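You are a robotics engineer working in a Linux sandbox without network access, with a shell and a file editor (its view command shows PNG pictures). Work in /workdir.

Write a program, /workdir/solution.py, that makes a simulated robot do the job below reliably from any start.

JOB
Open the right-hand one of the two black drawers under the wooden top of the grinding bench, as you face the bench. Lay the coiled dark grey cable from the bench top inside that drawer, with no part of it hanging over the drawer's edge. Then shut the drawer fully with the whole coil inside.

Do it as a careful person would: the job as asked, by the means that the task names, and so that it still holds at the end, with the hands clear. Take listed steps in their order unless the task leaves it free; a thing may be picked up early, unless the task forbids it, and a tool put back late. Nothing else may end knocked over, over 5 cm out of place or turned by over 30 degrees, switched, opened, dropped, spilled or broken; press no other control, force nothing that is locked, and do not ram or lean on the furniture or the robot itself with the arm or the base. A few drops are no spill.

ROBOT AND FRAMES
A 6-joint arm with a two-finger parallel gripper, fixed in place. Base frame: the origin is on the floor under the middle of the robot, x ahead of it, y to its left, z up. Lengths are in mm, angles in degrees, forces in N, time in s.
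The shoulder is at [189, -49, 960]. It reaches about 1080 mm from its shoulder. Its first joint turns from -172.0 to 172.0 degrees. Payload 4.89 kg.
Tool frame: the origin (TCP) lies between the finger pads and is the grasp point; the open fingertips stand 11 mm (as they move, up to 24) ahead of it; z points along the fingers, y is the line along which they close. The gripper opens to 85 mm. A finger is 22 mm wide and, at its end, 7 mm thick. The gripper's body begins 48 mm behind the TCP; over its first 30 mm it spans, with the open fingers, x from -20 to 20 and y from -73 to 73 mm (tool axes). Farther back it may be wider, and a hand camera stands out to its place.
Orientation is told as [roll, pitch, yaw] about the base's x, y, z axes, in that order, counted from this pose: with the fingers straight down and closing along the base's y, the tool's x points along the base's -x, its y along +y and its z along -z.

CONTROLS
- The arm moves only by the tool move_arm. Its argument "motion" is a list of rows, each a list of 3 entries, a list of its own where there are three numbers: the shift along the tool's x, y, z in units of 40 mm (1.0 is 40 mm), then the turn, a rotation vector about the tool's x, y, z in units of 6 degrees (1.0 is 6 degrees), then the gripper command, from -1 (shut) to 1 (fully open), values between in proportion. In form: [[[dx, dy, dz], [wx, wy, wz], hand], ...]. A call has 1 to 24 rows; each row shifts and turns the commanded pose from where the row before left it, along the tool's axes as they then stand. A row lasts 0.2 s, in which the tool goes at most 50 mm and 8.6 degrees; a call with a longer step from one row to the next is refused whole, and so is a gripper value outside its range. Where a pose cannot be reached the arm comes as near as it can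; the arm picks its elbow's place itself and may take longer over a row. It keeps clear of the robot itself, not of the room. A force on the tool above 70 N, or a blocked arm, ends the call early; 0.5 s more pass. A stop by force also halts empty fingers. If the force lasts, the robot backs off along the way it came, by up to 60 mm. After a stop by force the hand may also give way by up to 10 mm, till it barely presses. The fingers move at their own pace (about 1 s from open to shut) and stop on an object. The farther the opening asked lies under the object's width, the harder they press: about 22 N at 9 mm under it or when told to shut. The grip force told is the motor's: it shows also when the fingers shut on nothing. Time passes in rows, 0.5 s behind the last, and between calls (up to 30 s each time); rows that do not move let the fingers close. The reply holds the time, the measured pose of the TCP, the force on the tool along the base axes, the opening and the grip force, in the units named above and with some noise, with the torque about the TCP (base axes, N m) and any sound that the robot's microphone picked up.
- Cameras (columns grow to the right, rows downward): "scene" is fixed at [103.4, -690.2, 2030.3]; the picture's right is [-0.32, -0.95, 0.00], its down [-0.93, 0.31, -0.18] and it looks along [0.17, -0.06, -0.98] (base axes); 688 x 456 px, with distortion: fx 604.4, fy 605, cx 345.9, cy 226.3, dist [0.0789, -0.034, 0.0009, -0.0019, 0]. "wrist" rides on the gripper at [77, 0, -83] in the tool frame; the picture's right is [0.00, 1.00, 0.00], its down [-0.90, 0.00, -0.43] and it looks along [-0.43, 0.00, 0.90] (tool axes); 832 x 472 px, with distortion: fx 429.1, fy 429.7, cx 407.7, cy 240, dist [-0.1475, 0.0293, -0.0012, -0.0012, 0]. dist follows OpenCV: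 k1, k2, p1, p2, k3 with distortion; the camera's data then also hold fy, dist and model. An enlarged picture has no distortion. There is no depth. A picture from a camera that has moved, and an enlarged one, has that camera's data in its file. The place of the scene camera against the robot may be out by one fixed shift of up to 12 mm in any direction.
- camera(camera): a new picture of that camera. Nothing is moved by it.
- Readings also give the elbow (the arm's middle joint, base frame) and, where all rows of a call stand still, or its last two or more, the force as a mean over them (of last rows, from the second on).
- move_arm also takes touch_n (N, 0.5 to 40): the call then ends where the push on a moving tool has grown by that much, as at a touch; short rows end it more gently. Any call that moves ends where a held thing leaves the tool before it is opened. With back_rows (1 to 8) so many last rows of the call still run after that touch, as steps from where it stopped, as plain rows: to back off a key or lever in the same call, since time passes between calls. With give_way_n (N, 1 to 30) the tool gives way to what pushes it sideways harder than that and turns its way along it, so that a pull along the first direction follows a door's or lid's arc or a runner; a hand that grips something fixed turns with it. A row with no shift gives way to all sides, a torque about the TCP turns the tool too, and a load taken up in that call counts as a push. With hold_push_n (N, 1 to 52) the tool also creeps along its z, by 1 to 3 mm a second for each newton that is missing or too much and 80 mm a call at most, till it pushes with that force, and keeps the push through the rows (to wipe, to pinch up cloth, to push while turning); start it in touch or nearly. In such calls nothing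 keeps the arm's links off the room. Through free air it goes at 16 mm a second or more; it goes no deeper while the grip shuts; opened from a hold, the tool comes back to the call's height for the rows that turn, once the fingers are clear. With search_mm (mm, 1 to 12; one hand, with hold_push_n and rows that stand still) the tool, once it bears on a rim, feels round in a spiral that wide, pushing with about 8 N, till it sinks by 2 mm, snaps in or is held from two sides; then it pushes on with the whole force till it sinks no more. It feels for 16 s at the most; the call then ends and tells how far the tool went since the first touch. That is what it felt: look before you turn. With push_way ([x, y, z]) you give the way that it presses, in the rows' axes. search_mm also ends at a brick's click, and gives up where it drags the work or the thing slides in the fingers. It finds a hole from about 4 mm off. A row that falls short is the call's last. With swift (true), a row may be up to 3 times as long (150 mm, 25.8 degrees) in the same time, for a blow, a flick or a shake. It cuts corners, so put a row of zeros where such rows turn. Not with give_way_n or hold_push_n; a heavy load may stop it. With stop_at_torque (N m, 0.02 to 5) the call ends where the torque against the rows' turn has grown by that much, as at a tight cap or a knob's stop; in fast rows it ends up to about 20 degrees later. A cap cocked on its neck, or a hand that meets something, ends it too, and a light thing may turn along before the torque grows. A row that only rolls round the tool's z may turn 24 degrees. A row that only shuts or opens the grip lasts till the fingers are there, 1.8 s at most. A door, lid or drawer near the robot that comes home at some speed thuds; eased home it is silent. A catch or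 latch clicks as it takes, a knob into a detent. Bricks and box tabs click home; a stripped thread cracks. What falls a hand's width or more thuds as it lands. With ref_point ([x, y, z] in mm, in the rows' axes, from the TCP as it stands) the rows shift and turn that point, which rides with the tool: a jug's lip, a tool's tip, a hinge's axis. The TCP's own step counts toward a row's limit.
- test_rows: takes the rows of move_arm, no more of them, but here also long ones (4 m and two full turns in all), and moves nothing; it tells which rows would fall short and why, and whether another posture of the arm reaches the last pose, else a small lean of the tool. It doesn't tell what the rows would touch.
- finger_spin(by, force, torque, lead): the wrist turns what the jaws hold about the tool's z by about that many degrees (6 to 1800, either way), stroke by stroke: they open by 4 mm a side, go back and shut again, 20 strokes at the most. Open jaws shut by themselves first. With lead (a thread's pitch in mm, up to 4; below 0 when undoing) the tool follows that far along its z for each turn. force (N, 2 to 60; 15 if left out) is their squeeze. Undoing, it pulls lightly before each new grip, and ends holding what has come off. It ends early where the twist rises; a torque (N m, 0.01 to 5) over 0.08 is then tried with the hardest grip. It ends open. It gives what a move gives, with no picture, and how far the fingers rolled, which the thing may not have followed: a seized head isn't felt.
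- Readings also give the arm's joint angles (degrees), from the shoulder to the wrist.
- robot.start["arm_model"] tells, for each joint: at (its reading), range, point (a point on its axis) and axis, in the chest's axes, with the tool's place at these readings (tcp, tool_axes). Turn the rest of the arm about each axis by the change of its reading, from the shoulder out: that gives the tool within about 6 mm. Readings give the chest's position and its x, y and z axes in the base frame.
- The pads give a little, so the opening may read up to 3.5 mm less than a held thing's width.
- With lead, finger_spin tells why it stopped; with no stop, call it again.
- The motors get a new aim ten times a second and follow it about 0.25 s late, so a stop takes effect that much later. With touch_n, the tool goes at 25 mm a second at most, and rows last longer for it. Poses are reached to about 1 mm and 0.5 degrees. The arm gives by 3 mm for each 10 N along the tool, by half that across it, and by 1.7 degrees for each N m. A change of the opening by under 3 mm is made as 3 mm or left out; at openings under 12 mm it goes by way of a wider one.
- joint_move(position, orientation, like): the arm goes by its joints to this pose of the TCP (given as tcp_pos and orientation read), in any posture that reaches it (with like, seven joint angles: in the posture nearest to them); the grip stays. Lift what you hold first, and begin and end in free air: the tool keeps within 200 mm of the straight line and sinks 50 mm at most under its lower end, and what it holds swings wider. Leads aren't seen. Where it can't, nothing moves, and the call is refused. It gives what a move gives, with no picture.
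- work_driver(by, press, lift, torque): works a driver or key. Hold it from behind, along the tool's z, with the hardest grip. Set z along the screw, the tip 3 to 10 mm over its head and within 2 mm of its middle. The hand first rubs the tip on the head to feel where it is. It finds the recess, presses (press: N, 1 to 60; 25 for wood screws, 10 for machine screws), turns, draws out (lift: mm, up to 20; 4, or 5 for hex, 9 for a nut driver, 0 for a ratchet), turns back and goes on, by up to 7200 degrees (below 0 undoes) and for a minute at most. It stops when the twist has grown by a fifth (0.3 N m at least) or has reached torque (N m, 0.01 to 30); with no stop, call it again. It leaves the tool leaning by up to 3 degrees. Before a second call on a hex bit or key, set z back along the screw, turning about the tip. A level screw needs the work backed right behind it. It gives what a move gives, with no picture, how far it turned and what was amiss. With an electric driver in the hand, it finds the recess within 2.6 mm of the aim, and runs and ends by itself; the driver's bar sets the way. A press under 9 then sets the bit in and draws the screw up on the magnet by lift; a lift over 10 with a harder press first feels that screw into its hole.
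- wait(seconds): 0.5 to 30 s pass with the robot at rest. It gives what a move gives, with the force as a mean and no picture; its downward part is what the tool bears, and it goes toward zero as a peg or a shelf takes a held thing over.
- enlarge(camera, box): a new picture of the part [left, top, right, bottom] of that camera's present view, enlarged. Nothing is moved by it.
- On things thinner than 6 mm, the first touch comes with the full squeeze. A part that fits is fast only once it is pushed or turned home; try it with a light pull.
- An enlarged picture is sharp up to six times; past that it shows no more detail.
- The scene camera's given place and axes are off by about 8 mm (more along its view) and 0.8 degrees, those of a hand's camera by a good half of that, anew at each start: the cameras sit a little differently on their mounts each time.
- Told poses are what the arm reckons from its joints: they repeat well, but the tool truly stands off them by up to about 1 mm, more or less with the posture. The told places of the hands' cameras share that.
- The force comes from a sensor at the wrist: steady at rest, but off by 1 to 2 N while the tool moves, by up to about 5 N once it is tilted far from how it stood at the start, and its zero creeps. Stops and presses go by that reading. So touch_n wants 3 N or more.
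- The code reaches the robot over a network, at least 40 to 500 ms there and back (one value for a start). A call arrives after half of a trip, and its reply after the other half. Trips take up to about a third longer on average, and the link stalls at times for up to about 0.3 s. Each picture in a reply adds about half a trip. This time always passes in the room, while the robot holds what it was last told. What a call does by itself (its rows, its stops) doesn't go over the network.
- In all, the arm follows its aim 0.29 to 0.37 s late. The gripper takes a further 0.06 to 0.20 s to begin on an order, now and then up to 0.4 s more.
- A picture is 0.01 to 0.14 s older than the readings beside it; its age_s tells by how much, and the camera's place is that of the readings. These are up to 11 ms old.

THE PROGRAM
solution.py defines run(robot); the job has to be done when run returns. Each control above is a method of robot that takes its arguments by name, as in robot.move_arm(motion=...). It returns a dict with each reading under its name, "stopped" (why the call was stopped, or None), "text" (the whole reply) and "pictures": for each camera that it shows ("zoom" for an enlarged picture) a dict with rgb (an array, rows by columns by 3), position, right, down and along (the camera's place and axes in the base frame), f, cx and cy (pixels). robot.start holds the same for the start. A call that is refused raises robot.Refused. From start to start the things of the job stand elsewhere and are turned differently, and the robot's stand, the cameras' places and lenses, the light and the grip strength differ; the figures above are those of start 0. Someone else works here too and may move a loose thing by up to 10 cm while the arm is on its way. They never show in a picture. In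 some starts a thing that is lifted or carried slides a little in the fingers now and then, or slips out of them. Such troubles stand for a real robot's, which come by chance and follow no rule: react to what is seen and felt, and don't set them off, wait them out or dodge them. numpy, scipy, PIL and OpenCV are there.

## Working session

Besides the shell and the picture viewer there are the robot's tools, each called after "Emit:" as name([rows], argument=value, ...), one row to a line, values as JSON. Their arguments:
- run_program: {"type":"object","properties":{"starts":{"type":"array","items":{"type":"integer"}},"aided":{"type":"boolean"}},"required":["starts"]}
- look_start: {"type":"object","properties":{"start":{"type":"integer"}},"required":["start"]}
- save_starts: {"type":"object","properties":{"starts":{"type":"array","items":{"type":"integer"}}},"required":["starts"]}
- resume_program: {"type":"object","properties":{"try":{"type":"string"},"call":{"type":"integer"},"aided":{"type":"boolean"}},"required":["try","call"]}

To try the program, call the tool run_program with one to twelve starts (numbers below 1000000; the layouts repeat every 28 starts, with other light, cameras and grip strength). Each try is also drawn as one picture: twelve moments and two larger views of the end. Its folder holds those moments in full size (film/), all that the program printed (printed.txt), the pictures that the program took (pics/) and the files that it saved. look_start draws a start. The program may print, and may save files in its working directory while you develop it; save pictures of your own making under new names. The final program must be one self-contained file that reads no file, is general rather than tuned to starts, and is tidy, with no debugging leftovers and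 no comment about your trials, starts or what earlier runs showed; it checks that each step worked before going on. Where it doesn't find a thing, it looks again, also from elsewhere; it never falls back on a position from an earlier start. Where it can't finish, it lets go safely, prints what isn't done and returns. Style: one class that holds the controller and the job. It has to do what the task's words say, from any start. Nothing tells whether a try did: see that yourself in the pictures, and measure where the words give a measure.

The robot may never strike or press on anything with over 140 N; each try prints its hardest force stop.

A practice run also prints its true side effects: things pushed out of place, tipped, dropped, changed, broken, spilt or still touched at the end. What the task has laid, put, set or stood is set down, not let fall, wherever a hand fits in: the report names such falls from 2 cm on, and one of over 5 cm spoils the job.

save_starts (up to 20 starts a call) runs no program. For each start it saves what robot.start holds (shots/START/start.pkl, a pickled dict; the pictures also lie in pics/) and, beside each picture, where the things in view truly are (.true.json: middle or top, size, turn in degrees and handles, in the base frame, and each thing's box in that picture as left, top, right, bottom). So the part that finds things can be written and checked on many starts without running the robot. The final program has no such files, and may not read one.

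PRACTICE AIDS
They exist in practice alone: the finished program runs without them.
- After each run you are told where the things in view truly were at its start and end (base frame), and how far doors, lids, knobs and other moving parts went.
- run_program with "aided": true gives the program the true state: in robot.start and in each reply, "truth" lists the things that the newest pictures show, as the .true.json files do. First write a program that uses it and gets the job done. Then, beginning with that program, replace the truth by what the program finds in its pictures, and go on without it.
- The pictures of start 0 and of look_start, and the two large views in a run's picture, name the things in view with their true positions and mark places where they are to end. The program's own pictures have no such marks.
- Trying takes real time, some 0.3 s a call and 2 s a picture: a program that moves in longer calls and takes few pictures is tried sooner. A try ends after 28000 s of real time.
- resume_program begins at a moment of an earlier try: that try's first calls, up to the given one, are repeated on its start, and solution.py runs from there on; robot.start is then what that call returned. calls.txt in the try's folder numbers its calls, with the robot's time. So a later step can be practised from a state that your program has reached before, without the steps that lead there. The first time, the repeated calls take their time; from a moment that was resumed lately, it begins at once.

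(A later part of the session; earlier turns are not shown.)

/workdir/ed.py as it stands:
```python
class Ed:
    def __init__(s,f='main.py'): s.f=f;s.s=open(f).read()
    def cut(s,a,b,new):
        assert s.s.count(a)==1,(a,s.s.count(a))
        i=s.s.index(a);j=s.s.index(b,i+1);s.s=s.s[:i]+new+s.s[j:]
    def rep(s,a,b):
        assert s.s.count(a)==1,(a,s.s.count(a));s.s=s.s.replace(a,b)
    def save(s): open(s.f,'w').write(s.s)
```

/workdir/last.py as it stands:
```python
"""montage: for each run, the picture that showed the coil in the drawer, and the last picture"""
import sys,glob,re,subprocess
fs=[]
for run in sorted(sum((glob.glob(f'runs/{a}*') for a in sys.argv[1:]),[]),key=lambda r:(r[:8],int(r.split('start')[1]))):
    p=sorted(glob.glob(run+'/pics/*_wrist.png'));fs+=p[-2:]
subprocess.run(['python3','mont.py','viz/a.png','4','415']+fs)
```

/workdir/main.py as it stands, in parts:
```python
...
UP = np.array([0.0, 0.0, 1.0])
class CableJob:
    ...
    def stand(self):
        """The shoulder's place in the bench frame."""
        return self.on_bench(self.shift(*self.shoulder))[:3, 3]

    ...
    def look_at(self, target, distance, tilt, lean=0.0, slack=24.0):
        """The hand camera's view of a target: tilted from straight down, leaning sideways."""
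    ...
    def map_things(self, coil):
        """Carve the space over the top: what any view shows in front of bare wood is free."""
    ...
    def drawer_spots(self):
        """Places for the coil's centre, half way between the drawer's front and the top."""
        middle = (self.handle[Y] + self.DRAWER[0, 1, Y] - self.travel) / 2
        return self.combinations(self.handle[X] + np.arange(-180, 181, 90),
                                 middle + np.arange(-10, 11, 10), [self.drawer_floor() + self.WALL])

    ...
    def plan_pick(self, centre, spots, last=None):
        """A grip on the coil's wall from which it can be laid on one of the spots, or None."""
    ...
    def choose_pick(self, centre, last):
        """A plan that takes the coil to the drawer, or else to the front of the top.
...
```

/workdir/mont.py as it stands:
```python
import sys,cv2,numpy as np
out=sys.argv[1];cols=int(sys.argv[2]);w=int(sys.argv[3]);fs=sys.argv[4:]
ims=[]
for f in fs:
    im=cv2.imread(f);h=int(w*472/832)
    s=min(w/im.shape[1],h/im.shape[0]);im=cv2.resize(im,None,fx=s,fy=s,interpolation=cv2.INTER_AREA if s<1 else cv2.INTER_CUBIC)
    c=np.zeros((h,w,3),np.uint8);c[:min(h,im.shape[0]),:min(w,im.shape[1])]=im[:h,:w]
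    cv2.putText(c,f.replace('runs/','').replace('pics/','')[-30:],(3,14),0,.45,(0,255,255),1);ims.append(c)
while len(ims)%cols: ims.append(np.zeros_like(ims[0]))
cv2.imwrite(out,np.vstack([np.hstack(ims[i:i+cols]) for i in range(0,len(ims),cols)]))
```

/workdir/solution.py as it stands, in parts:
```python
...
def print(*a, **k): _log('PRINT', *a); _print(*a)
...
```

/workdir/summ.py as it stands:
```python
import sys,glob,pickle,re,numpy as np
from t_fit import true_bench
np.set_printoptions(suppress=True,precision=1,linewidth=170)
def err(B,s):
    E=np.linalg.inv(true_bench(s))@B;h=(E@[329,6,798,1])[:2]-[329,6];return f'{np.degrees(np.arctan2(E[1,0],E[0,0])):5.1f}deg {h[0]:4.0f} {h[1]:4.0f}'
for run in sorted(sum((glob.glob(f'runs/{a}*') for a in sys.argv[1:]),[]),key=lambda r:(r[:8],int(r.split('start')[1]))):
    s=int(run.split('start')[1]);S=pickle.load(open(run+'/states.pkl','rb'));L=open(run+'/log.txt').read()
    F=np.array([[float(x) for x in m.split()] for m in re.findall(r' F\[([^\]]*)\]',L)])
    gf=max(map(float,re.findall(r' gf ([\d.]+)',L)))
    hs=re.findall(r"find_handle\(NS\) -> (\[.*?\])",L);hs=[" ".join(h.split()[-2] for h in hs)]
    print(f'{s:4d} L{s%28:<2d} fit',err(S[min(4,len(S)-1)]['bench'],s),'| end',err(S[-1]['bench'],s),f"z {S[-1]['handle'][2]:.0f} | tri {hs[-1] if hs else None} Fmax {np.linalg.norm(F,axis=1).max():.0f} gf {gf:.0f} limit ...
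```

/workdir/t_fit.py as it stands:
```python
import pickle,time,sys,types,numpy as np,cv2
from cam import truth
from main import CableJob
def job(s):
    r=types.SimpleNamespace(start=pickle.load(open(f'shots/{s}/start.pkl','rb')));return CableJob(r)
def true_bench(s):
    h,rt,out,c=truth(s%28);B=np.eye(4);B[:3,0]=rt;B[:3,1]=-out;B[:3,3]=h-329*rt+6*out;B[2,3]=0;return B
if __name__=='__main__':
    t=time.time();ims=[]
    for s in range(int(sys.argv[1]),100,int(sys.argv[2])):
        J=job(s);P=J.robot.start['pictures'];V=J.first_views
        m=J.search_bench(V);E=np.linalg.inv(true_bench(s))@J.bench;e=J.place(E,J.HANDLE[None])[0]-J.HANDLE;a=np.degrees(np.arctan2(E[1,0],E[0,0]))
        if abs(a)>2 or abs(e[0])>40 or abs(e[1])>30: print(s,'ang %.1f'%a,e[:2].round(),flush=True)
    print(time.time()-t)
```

```bash
cd /workdir; timeout 60 python3 last.py 028; timeout 60 python3 summ.py 028; sed -n '/step 3: the coil/,$p' main.py
```

```text
   3 L3  fit  -0.3deg   20   -1 | end  -0.4deg   -3    2 z 799 | tri 798. 1.5 1.5 Fmax 8 gf 36 limit 0 exc 0
   8 L8  fit  -0.3deg    4   -0 | end   0.0deg    1    2 z 799 | tri 798. 3. 2.5 Fmax 7 gf 31 limit 0 exc 3
  11 L11 fit   0.6deg  -10  -12 | end   0.0deg    1    2 z 798 | tri 798. -0.5 0. Fmax 20 gf 34 limit 0 exc 0
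  15 L15 fit  -0.6deg   -5   -7 | end  -0.2deg   -1    1 z 798 | tri 798. 2.5 2.5 Fmax 8 gf 35 limit 0 exc 0
  25 L25 fit   0.2deg  -25  -10 | end  -0.5deg   -0    1 z 799 | tri 798. 2.5 3. Fmax 9 gf 28 limit 0 exc 4
  26 L26 fit  -0.5deg    5  -14 | end   0.0deg   -1    0 z 797 | tri 798. 6. 6. Fmax 8 gf 27 limit 0 exc 0
    # ------------------------------------------------------------------ step 3: the coil

    def wall_pose(self, grip, centre):
        """The tool's pose for a grip (bearing, side, tilt) on the wall of a coil lying flat."""
        bearing, side, tilt = grip
        sin, cos = np.sin(np.radians(np.abs(tilt))), np.cos(np.radians(tilt))
        bite = (self.WALL - 1.0 - 11.0 * sin) / cos
        return (self.shift(*centre) @ self.turn(Z, bearing) @ self.shift(y=self.RING)
                @ self.turn(Z, 90 - 90 * side) @ self.FINGERS_DOWN @ self.turn(Y, tilt)
                @ self.shift(z=bite - self.finger_reach(2 * self.WALL)))

    def raised(self, poses, heights):
        """Poses raised by these heights, and drawn back by half of the tool's tilt."""
        way = UP - poses[..., :3, 2]
        offsets = way[..., None, :] * (np.reshape(heights, (-1, 1)) / way[..., None, Z:])
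        return self.shift(*np.moveaxis(offsets, -1, 0)) @ poses[..., None, :, :]

    def coil_clearance(self, poses, grip, touching):
        """The least clearance of the held coil, level or sagging, along paths of poses."""
        rim = self.ring(self.RING, 20) - [0, self.RING, 0]
        rims = np.vstack([rim, self.place(self.turn(X, 14), rim)]) + [0, self.RING, 0]
        held = np.linalg.inv(self.wall_pose((0, *grip[1:]), (0, 0, 0)))
        points = self.place(poses @ held, rims)
        return (self.room_distance(points, self.travel, touching) - self.WALL - 3).min((-1, -2))

    def drawer_spots(self):
        """Places for the coil's centre, half way between the drawer's front and the top."""
        middle = (self.handle[Y] + self.DRAWER[0, 1, Y] - self.travel) / 2
        return self.combinations(self.handle[X] + np.arange(-180, 181, 90),
                                 middle + np.arange(-10, 11, 10), [self.drawer_floor() + self.WALL])

    def plan_setting_down(self, grip, lifted, spots):
        """The tool's poses over one of the spots and down on it for this grip, or None."""
        downs = self.wall_pose((np.arange(0, 360, 15)[:, None], *grip[1:]), spots).reshape(-1, 4, 4)
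        rises = np.linspace(0, self.CARRY_HEIGHT - downs[0, Z, 3], 9)
        shafts = self.shift(z=rises) @ downs[:, None]
        room = np.minimum(self.path_clearance(shafts, self.RELEASE_GAP, touching=True),
                          self.coil_clearance(shafts, grip, True))
        rolls = self.solve(shafts[:, -1])[:, 5] - self.solve(lifted)[5]
        aside = downs[:, X, 3] - lifted[X, 3]
        cost = np.abs(rolls) / 25 + np.abs(aside) / 80 - np.minimum(room, 32)
        choices = self.cheapest(cost, room > 8, 60)
        if len(choices) == 0:
            return None
        ways = np.array([self.line(lifted, over, 24) for over in shafts[choices, -1]])
        room = np.minimum(self.path_clearance(ways, 2 * self.WALL),
                          self.coil_clearance(ways, grip, False))
        best = np.where(room > 8, cost[choices] - np.minimum(room, 32), np.inf).argmin()
        return (ways[best, -1], downs[choices[best]]) if room[best] > 8 else None

    def plan_pick(self, centre, spots, last=None):
        """A grip on the coil's wall from which it can be laid on one of the spots, or None."""
        grips = self.combinations(np.arange(0, 360, 12), (-1, 1), (0, 8, 16, 24, 32, 40, 48, 56))
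        shafts = self.raised(self.wall_pose(grips, centre), np.linspace(0, self.HOVER, 5))
        room = self.path_clearance(shafts, self.WALL_GAP, touching=True)
        joints = self.solve(shafts[:, -1])
        cost = (grips[2] / 2 - np.minimum(room, 25) + np.abs(joints[:, 5]) / 40
                + np.maximum(25 - joints[:, 2], 0) / 2)
        for bearing in self.tried_bearings:
            cost += 6 * (np.cos(np.radians(grips[0] - bearing)) > 0.9)
        if last is not None:
            cost -= 8 * (grips.T == last).all(1)
        for best in self.cheapest(cost, room > 2, 15):
            grip, shaft = grips[:, best], shafts[best]
            setting = self.plan_setting_down(grip, shaft[-1], spots)
            if setting is not None:
                return SimpleNamespace(grip=grip, centre=centre, low=shaft[0], high=shaft[-1],
                                       over_spot=setting[0], on_spot=setting[1])
        return None

    def find_coil(self):
        """The coil's centre on the bench top, looked for from several places."""
        self.top_views, self.side_views, centre = self.top_views[:2], list(self.SIDE_VIEWS), None
        for x, lean in ((200, 27), (260, -27), (230, 0), (-200, 0), (480, 0)):
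            lean += np.degrees(np.arctan2(self.stand()[X] - x, 1600))
            self.top_views.append(self.look_at([x, 340, self.TOP], 580, 32, lean))
            sighting = self.coil_on_top(self.top_views[-1])
            centre = centre if sighting is None else sighting
            if centre is not None and len(self.top_views) > 3:
                return centre
        raise RuntimeError("the coil was not found")

    def coil_near(self, view, centre):
        """The coil's centre in a close view, on the surface where it was last seen, or None."""
        if centre[Z] > self.TOP:
            return self.coil_on_top(view, 0.4)
        return self.coil_in_drawer(view, 0.35)

    def choose_pick(self, centre, last):
        """A plan that takes the coil to the drawer, or else to the front of the top.

        What seems to stand in the way is first looked at from more sides."""
        between = centre + 0.15 * (self.stand() - centre) + 70 * UP
        while True:
            self.map_things(centre)
            plan = self.plan_pick(centre, self.drawer_spots(), last)
            if plan or not self.side_views:
                break
            self.top_views.append(self.look_at(between, 450, *self.side_views.pop()))
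        if plan is None and centre[Y] > 250:
            nearer = self.combinations(centre[X] + np.arange(-150, 151, 50), (100, 160, 220),
                                       [centre[Z]])
            plan = self.plan_pick(centre, nearer, last)
        if plan is None:
            raise RuntimeError("no grip on the coil is in reach and clear of other things")
        return plan

    def hover_over_coil(self, centre):
        """Bring the open fingers over the coil's wall, following it if it has been moved."""
        plan = None
        for _ in range(5):
            plan = self.choose_pick(centre, plan and plan.grip)
            self.gap = self.WALL_GAP
            if not self.go_to(plan.high):
                self.tried_bearings.append(plan.grip[0])
                raise RuntimeError("no clear way leads to the coil")
            view = self.look()
            centre = self.coil_near(view, centre)
            if centre is None:
                raise RuntimeError("the coil is no longer where it was seen")
            if np.linalg.norm(centre - plan.centre) < 14:
                plan.centre, plan.low = centre, self.wall_pose(plan.grip, centre)
                return plan
            if centre[Z] > self.TOP:
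                self.top_views.append(view)
        raise RuntimeError("the coil does not stay in its place")

    def grip_coil(self, plan):
        """Feel for the surface on both sides of the wall, grip the wall and check the hold."""
        self.tried_bearings.append(plan.grip[0])
        lead = self.finger_reach(2 * self.WALL) - self.finger_reach(self.WALL_GAP)
        near, deep = self.raised(plan.low, [55, -lead - 7])
        self.move(near, step=15)
        self.move(deep, step=3.5, touch_n=5)
        touched = self.on_bench(self.measured_pose())[Z, 3] - plan.low[Z, 3]
        if touched < 3:
            self.move(self.raised(plan.low, [max(touched + lead + 2, -3)])[0])
            self.set_gap(0)
            centre = self.coil_near(self.look(), plan.centre)
            if (self.holds(self.WALL_GRIP) and centre is not None
                    and np.linalg.norm(centre - plan.centre) < 25):
                self.holding, self.coil_state = "coil", "lifted"
                return
            self.set_gap(self.WALL_GAP)
        self.move(plan.high, step=15)
        raise RuntimeError("the fingers did not close round the coil's wall")

    def check_coil(self):
        if not self.holds(self.WALL_GRIP):
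            raise RuntimeError("the coil slipped out of the fingers")

    def carry_coil(self, *poses):
        for pose in poses:
            free = self.move(pose, step=25)
            self.check_coil()
            if not free:
                raise RuntimeError("the arm was held up with the coil")

    def lay_coil(self, grip, pose):
        """Lower the coil by touch till it lies flat, and let go; False if it does not get down.

        A coil that sags in the fingers lands on its far side first and is swung down about it."""
        self.move(self.shift(z=-8) @ pose, step=6, touch_n=8)
        self.check_coil()
        rise = self.on_bench(self.aim)[Z, 3] - pose[Z, 3]
        if rise > 6:
            sags = np.linspace(np.arcsin(min(rise / (2 * self.RING), 1)), -0.06, 16)
            inward = -grip[1] * pose[:3, 1]
            offsets = 2 * self.RING * (np.outer(1 - np.cos(sags), inward)
                                       + np.outer(np.sin(sags), UP))
            arc = self.shift(*offsets.T) @ pose
            self.move_by(3 * UP)
            self.move(self.shift(z=3) @ arc[0], step=5, touch_n=10)
            self.follow(self.bench @ arc, touch_n=28)
            self.check_coil()
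        if self.on_bench(self.aim)[Z, 3] > pose[Z, 3] + 18:
            return False
        self.release_coil()
        return True

    def release_coil(self):
        """Open the fingers and rise clear of the drawer and the top."""
        self.set_gap(self.RELEASE_GAP)
        self.holding = None
        self.move_by(max(self.CARRY_HEIGHT - self.on_bench(self.aim)[Z, 3], 0) * UP, step=25)

    def move_coil(self, centre):
        """Take the coil up and lay it down again. True if that was in the drawer."""
        plan = self.hover_over_coil(centre)
        self.grip_coil(plan)
        in_drawer = plan.on_spot[Z, 3] < self.TOP
        self.carry_coil(plan.high, plan.over_spot)
        if in_drawer:
            self.carry_coil(self.shift(z=125) @ plan.on_spot)
        if not self.lay_coil(plan.grip, plan.on_spot):
            self.carry_coil(plan.over_spot, plan.high)
            self.lay_coil(plan.grip, plan.low)
            raise RuntimeError("the coil does not get down to its place")
        return in_drawer

    def stow_coil(self):
        """Lay the coil in the drawer. One that has fallen in is laid anew if the hand fits."""
        self.open_drawer()
        centre = None
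        if self.coil_state != "untouched":
            centre = self.coil_in_drawer(self.look_into_drawer())
        if centre is None:
            centre = self.find_coil()
        elif (self.coil_state == "laid" or len(self.tried_bearings) > 3
              or self.plan_pick(centre, self.drawer_spots()) is None):
            return
        if not self.move_coil(centre):
            self.move_coil(self.find_coil())
        self.coil_state = "laid"
        if self.coil_in_drawer(self.look_into_drawer()) is None:
            raise RuntimeError("the coil does not show in the drawer")

    # ------------------------------------------------------------------ the job

    def let_go(self):
        """Let go of whatever is held, without letting it fall, and draw the hand back."""
        if self.holding == "drawer":
            self.leave_drawer()
        elif self.holding == "coil":
            if self.holds(self.WALL_GRIP):
                height = self.on_bench(self.aim)[Z, 3] - self.drawer_floor()
                self.move_by(-height * UP, step=5, touch_n=25)
            self.release_coil()

    def attempt(self, step, name, tries):
        """Do a step, starting it afresh when it fails; False once the tries are used up."""
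        for _ in range(tries):
            try:
                step()
                return True
            except (RuntimeError, self.robot.Refused) as trouble:
                print(f"Trouble while trying to {name}: {trouble}.")
                self.let_go()
        return False

    def run(self):
        steps = [(self.survey, "find the drawer", 3), (self.open_drawer, "open the drawer", 5),
                 (self.stow_coil, "lay the coil in it", 7), (self.shut_drawer, "shut it", 5)]
        while steps and self.attempt(*steps[0]):
            steps.pop(0)
        if steps:
            print("Not done: " + ", ".join(name for _, name, _ in steps) + ".")
        else:
            print("The coil lies in the right-hand drawer, and the drawer is shut.")


def run(robot):
    CableJob(robot).run()
```

View /workdir/viz/a.png

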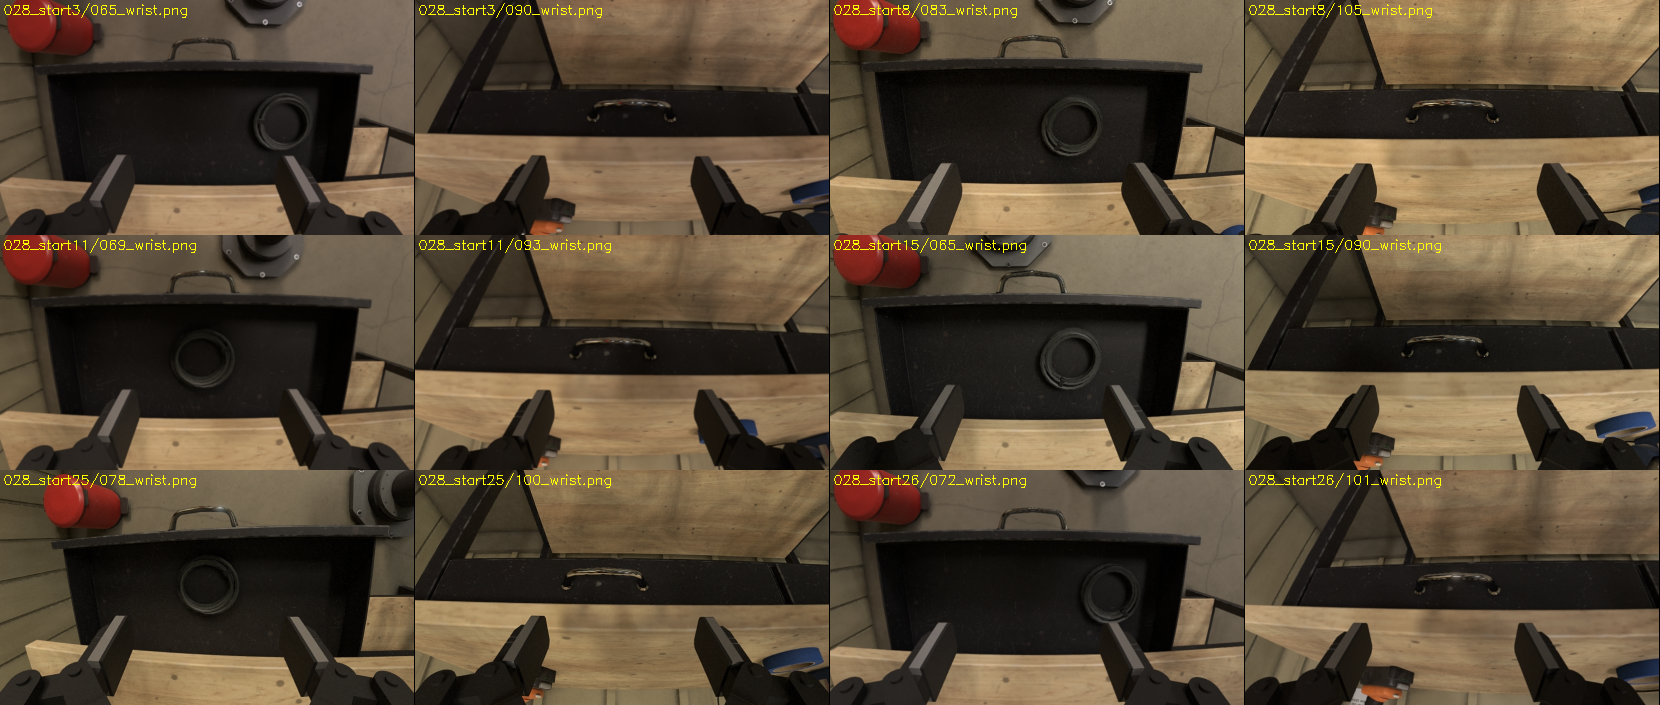

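```bash
cd /workdir; cat > /tmp/e10.py <<'EOF'
import sys; sys.path.insert(0,'/workdir')
from ed import Ed
e=Ed()
e.cut('''        between = centre + 0.15''','''        if plan is None and centre[Y] > 250:''','''        self.map_things(centre)
        plan = self.plan_pick(centre, self.drawer_spots(), last)
        if plan is None and self.side_views:
            between = centre + 0.15 * (self.stand() - centre) + 70 * UP
            self.top_views.append(self.look_at(between, 450, *self.side_views.pop()))
            return self.choose_pick(centre, last)
''')
e.save()
EOF
python3 /tmp/e10.py; cp main.py solution.py; python3 -m pyflakes solution.py 2>&1 | head; awk 'length>100' solution.py; wc -l solution.py
python3 - <<'EOF'
import re,ast
s=open('/workdir/solution.py').read();t=ast.parse(s)
c=[n for n in t.body if isinstance(n,ast.ClassDef)][0]
names=[n.name for n in c.body if isinstance(n,ast.FunctionDef)]
for n in c.body:
    if isinstance(n,ast.Assign): names+=[x.id for x in ast.walk(n.targets[0]) if isinstance(x,ast.Name)]
print('unused:',[n for n in names if n not in('__init__',) and not re.search(r'\.'+n+r'\b',s)])
attrs=set(re.findall(r'self\.([a-z_]+)\b',s));print('once:',[a for a in attrs if len(re.findall(r'self\.'+a+r'\b',s))==1 and a not in names])
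print([l for l in s.split('\n') if re.search(r'open\(|truth|trial|debug|pickle|import ',l)])
EOF
ls -d runs/* | sed 's/.*start//' | sort -nu | tr '\n' ' '
```

```text
python3.13: No module named pyflakes
1187 solution.py
unused: []
once: []
['import itertools', 'from types import SimpleNamespace', 'import cv2', 'import numpy as np', 'from scipy import ndimage', 'from scipy.spatial.transform import Rotation']
0 1 2 3 4 5 6 7 8 9 11 12 13 15 16 18 20 21 23 25 26 29 31 33 38 42 45 47 48 49 50 51 54 56 61 78 81 82 83 85 98 104 114 118 120 122 124 125 127 129 135 136 140 141 143 147 148 149 150 151 152 154 155 156 158 159 160 161 162 163 164 165 166 167 169 180 184 188 189 193 212 
```

Emit:
run_program(starts=[280,281,282,283,284,285,286,287,288,289,290,291])

```text
start 280: the program ran to its end; ended at 157 s after 64 calls; force stops 0; side effects: none; picture: runs/029_start280/film.png
truly, at the start (base frame, mm): right grinding bench drawer middle [431.0, -967.0, 778.0], slid to 0.0 (shut 0.0, open 415.0); coiled grey lead middle [399.0, -870.0, 911.0], turned -107.0 degrees; masking tape middle [578.0, -719.0, 912.0], turned 45.0 degrees
truly, at the end (base frame, mm): right grinding bench drawer middle [431.0, -967.0, 778.0], slid to -0.0 (shut 0.0, open 415.0); masking tape middle [578.0, -719.0, 912.0], turned 45.0 degrees
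truly, parts that move: right grinding bench drawer slides from 0 (shut) to 415 (open) mm: 0 at the start, 0 to 287.5 on the way, -0 at the end
The coil lies in the right-hand drawer, and the drawer is shut.

start 281: the program ran to its end; ended at 153 s after 63 calls; force stops 0; side effects: none; picture: runs/029_start281/film.png
truly, at the start (base frame, mm): right grinding bench drawer middle [829.0, 488.0, 778.0], slid to 0.0 (shut 0.0, open 415.0); coiled grey lead middle [675.0, 710.0, 911.0], turned 40.0 degrees; masking tape middle [550.0, 505.0, 912.0], turned 180.0 degrees; hand brush middle [100.0, 420.0, 939.0], turned -175.0 degrees; bench grinder wheels middle [100.0, 680.0, 1025.0], turned to 0.0 degrees (shut 0.0, open 180.0); bench grinder switch middle [100.0, 604.0, 928.0], turned to -7.0 degrees (shut -7.0, open 7.0); left grinding bench drawer middle [171.0, 488.0, 778.0], slid to 0.0 (shut 0.0, open 415.0); bench grinder cord middle [325.0, 863.0, 950.0]
truly, at the end (base frame, mm): right grinding bench drawer middle [829.0, 488.0, 778.0], slid to 0.0 (shut 0.0, open 415.0); masking tape middle [550.0, 505.0, 912.0], turned 180.0 degrees; cordless drill middle [1004.0, 551.0, 1011.0], turned -160.0 degrees
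truly, parts that move: right grinding bench drawer slides from 0 (shut) to 415 (open) mm: 0 at the start, 0 to 288.3 on the way, 0 at the end; bench grinder wheels turns from 0 (shut) to 180 (open) degrees: 0 at the start, 0 to 0 on the way, 0 at the end; bench grinder switch turns from -7 (shut) to 7 (open) degrees: -7 at the start, -7 to -7 on the way, -7 at the end; left grinding bench drawer slides from 0 (shut) to 415 (open) mm: 0 at the start, 0 to 0 on the way, 0 at the end
The coil lies in the right-hand drawer, and the drawer is shut.

start 282: the program ran to its end; ended at 178 s after 69 calls; force stops 0; side effects: none; picture: runs/029_start282/film.png
truly, at the start (base frame, mm): right grinding bench drawer middle [578.0, 678.0, 778.0], slid to 0.0 (shut 0.0, open 415.0); coiled grey lead middle [575.0, 812.0, 911.0], turned -170.0 degrees
truly, at the end (base frame, mm): right grinding bench drawer middle [578.0, 678.0, 778.0], slid to 0.0 (shut 0.0, open 415.0); masking tape middle [379.0, 874.0, 912.0], turned 135.0 degrees
truly, parts that move: right grinding bench drawer slides from 0 (shut) to 415 (open) mm: 0 at the start, 0 to 286.9 on the way, 0 at the end
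The coil lies in the right-hand drawer, and the drawer is shut.

start 283: the program ran to its end; ended at 144 s after 67 calls; force stops 0; side effects: none; picture: runs/029_start283/film.png
truly, at the start (base frame, mm): right grinding bench drawer middle [889.0, -329.0, 778.0], slid to 0.0 (shut 0.0, open 415.0); coiled grey lead middle [992.0, -191.0, 911.0], turned 143.0 degrees
truly, at the end (base frame, mm): right grinding bench drawer middle [889.0, -329.0, 778.0], slid to 0.0 (shut 0.0, open 415.0); cordless drill middle [952.0, -504.0, 1011.0], turned 110.0 degrees
truly, parts that move: right grinding bench drawer slides from 0 (shut) to 415 (open) mm: 0 at the start, 0 to 286.6 on the way, 0 at the end
The coil lies in the right-hand drawer, and the drawer is shut.

start 284: the program ran to its end; ended at 180 s after 68 calls; force stops 0; side effects: none; picture: runs/029_start284/film.png
truly, at the start (base frame, mm): right grinding bench drawer middle [229.0, 988.0, 778.0], slid to 0.0 (shut 0.0, open 415.0); coiled grey lead middle [57.0, 867.0, 911.0], turned -48.0 degrees
truly, at the end (base frame, mm): right grinding bench drawer middle [229.0, 988.0, 778.0], slid to -0.0 (shut 0.0, open 415.0); cordless drill middle [404.0, 1052.0, 1011.0], turned -160.0 degrees
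truly, parts that move: right grinding bench drawer slides from 0 (shut) to 415 (open) mm: 0 at the start, 0 to 286.3 on the way, -0 at the end
The coil lies in the right-hand drawer, and the drawer is shut.

start 285: the program ran to its end; ended at 157 s after 68 calls; force stops 0; side effects: none; picture: runs/029_start285/film.png
truly, at the start (base frame, mm): right grinding bench drawer middle [171.0, -988.0, 778.0], slid to 0.0 (shut 0.0, open 415.0); coiled grey lead middle [220.0, -911.0, 911.0], turned 94.0 degrees
truly, at the end (base frame, mm): right grinding bench drawer middle [171.0, -988.0, 778.0], slid to -0.0 (shut 0.0, open 415.0); masking tape middle [420.0, -950.0, 912.0], turned 0.0 degrees
truly, parts that move: right grinding bench drawer slides from 0 (shut) to 415 (open) mm: 0 at the start, 0 to 287.1 on the way, -0 at the end
The coil lies in the right-hand drawer, and the drawer is shut.

start 286: the program ran to its end; ended at 164 s after 67 calls; force stops 0; side effects: none; picture: runs/029_start286/film.png
truly, at the start (base frame, mm): right grinding bench drawer middle [129.0, 888.0, 778.0], slid to 0.0 (shut 0.0, open 415.0); coiled grey lead middle [82.0, 963.0, 911.0], turned 126.0 degrees
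truly, at the end (base frame, mm): right grinding bench drawer middle [129.0, 888.0, 778.0], slid to 0.0 (shut 0.0, open 415.0); masking tape middle [-150.0, 821.0, 912.0], turned 180.0 degrees
truly, parts that move: right grinding bench drawer slides from 0 (shut) to 415 (open) mm: 0 at the start, 0 to 286.6 on the way, 0 at the end
The coil lies in the right-hand drawer, and the drawer is shut.

start 287: the program ran to its end; ended at 194 s after 76 calls; force stops 0; side effects: none; picture: runs/029_start287/film.png
truly, at the start (base frame, mm): right grinding bench drawer middle [395.0, -932.0, 778.0], slid to 0.0 (shut 0.0, open 415.0); coiled grey lead middle [455.0, -688.0, 911.0], turned -133.0 degrees
truly, at the end (base frame, mm): right grinding bench drawer middle [395.0, -932.0, 778.0], slid to 0.0 (shut 0.0, open 415.0)
truly, parts that move: right grinding bench drawer slides from 0 (shut) to 415 (open) mm: 0 at the start, 0 to 287.1 on the way, 0 at the end
The coil lies in the right-hand drawer, and the drawer is shut.

start 288: the program ran to its end; ended at 155 s after 65 calls; force stops 0; side effects: none; picture: runs/029_start288/film.png
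truly, at the start (base frame, mm): right grinding bench drawer middle [889.0, -229.0, 778.0], slid to 0.0 (shut 0.0, open 415.0); coiled grey lead middle [977.0, -139.0, 911.0], turned -35.0 degrees; masking tape middle [850.0, 223.0, 912.0], turned 90.0 degrees
truly, at the end (base frame, mm): right grinding bench drawer middle [888.0, -229.0, 778.0], slid to 0.0 (shut 0.0, open 415.0); cordless drill middle [952.0, -404.0, 1011.0], turned 110.0 degrees
truly, parts that move: right grinding bench drawer slides from 0 (shut) to 415 (open) mm: 0 at the start, 0 to 287.5 on the way, 0 at the end
The coil lies in the right-hand drawer, and the drawer is shut.

start 289: the program ran to its end; ended at 176 s after 75 calls; force stops 0; side effects: none; picture: runs/029_start289/film.png
truly, at the start (base frame, mm): right grinding bench drawer middle [431.0, -896.0, 778.0], slid to 0.0 (shut 0.0, open 415.0); coiled grey lead middle [450.0, -795.0, 911.0], turned 14.0 degrees
truly, at the end (base frame, mm): right grinding bench drawer middle [431.0, -896.0, 778.0], slid to 0.0 (shut 0.0, open 415.0); cordless drill middle [352.0, -1065.0, 1011.0], turned 65.0 degrees
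truly, parts that move: right grinding bench drawer slides from 0 (shut) to 415 (open) mm: 0 at the start, 0 to 289.1 on the way, 0 at the end
The coil lies in the right-hand drawer, and the drawer is shut.

start 290: the program ran to its end; ended at 172 s after 75 calls; force stops 0; side effects: none; picture: runs/029_start290/film.png
truly, at the start (base frame, mm): right grinding bench drawer middle [431.0, -896.0, 778.0], slid to 0.0 (shut 0.0, open 415.0); coiled grey lead middle [605.0, -781.0, 911.0], turned 35.0 degrees; masking tape middle [546.0, -617.0, 912.0], turned 45.0 degrees
truly, at the end (base frame, mm): right grinding bench drawer middle [431.0, -896.0, 778.0], slid to -0.0 (shut 0.0, open 415.0); masking tape middle [546.0, -617.0, 912.0], turned 45.0 degrees
truly, parts that move: right grinding bench drawer slides from 0 (shut) to 415 (open) mm: 0 at the start, 0 to 288.5 on the way, -0 at the end
The coil lies in the right-hand drawer, and the drawer is shut.

start 291: the program ran to its end; ended at 146 s after 65 calls; force stops 0; side effects: none; picture: runs/029_start291/film.png
truly, at the start (base frame, mm): right grinding bench drawer middle [790.0, 325.0, 778.0], slid to 0.0 (shut 0.0, open 415.0); coiled grey lead middle [834.0, 443.0, 911.0], turned -117.0 degrees
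truly, at the end (base frame, mm): right grinding bench drawer middle [790.0, 325.0, 778.0], slid to -0.0 (shut 0.0, open 415.0); masking tape middle [603.0, 457.0, 912.0], turned 135.0 degrees; cordless drill middle [959.0, 246.0, 1011.0], turned 155.0 degrees
truly, parts that move: right grinding bench drawer slides from 0 (shut) to 415 (open) mm: 0 at the start, 0 to 287.8 on the way, -0 at the end
The coil lies in the right-hand drawer, and the drawer is shut.
```

```bash
cd /workdir; ls; cmp main.py solution.py && echo same; cat last.py; timeout 60 python3 last.py 029
```

```text
alt.py
build.sh
cam.py
cases.pkl
devtail.py
dry.py
ed.py
fault.py
fault2.py
fit.py
gstat.py
last.py
lib.py
main.py
main_018.py
main_022.py
main_024.py
main_025.py
mont.py
ov.py
pics
rep.py
runs
shots
solution.py
start0
summ.py
t_cal.py
t_cal2.py
t_cal3.py
t_cases.py
t_cov.py
t_cov2.py
t_dbg.py
t_fit.py
t_ind.py
t_map.py
t_pick.py
t_plan.py
t_reach.py
t_ref.py
t_ref2.py
t_route.py
t_route2.py
t_route3.py
t_why.py
viz
wood.py
same
"""montage: for each run, the picture that showed the coil in the drawer, and the last picture"""
import sys,glob,re,subprocess
fs=[]
for run in sorted(sum((glob.glob(f'runs/{a}*') for a in sys.argv[1:]),[]),key=lambda r:(r[:8],int(r.split('start')[1]))):
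    p=sorted(glob.glob(run+'/pics/*_wrist.png'));fs+=p[-2:]
subprocess.run(['python3','mont.py','viz/a.png','4','415']+fs)
```

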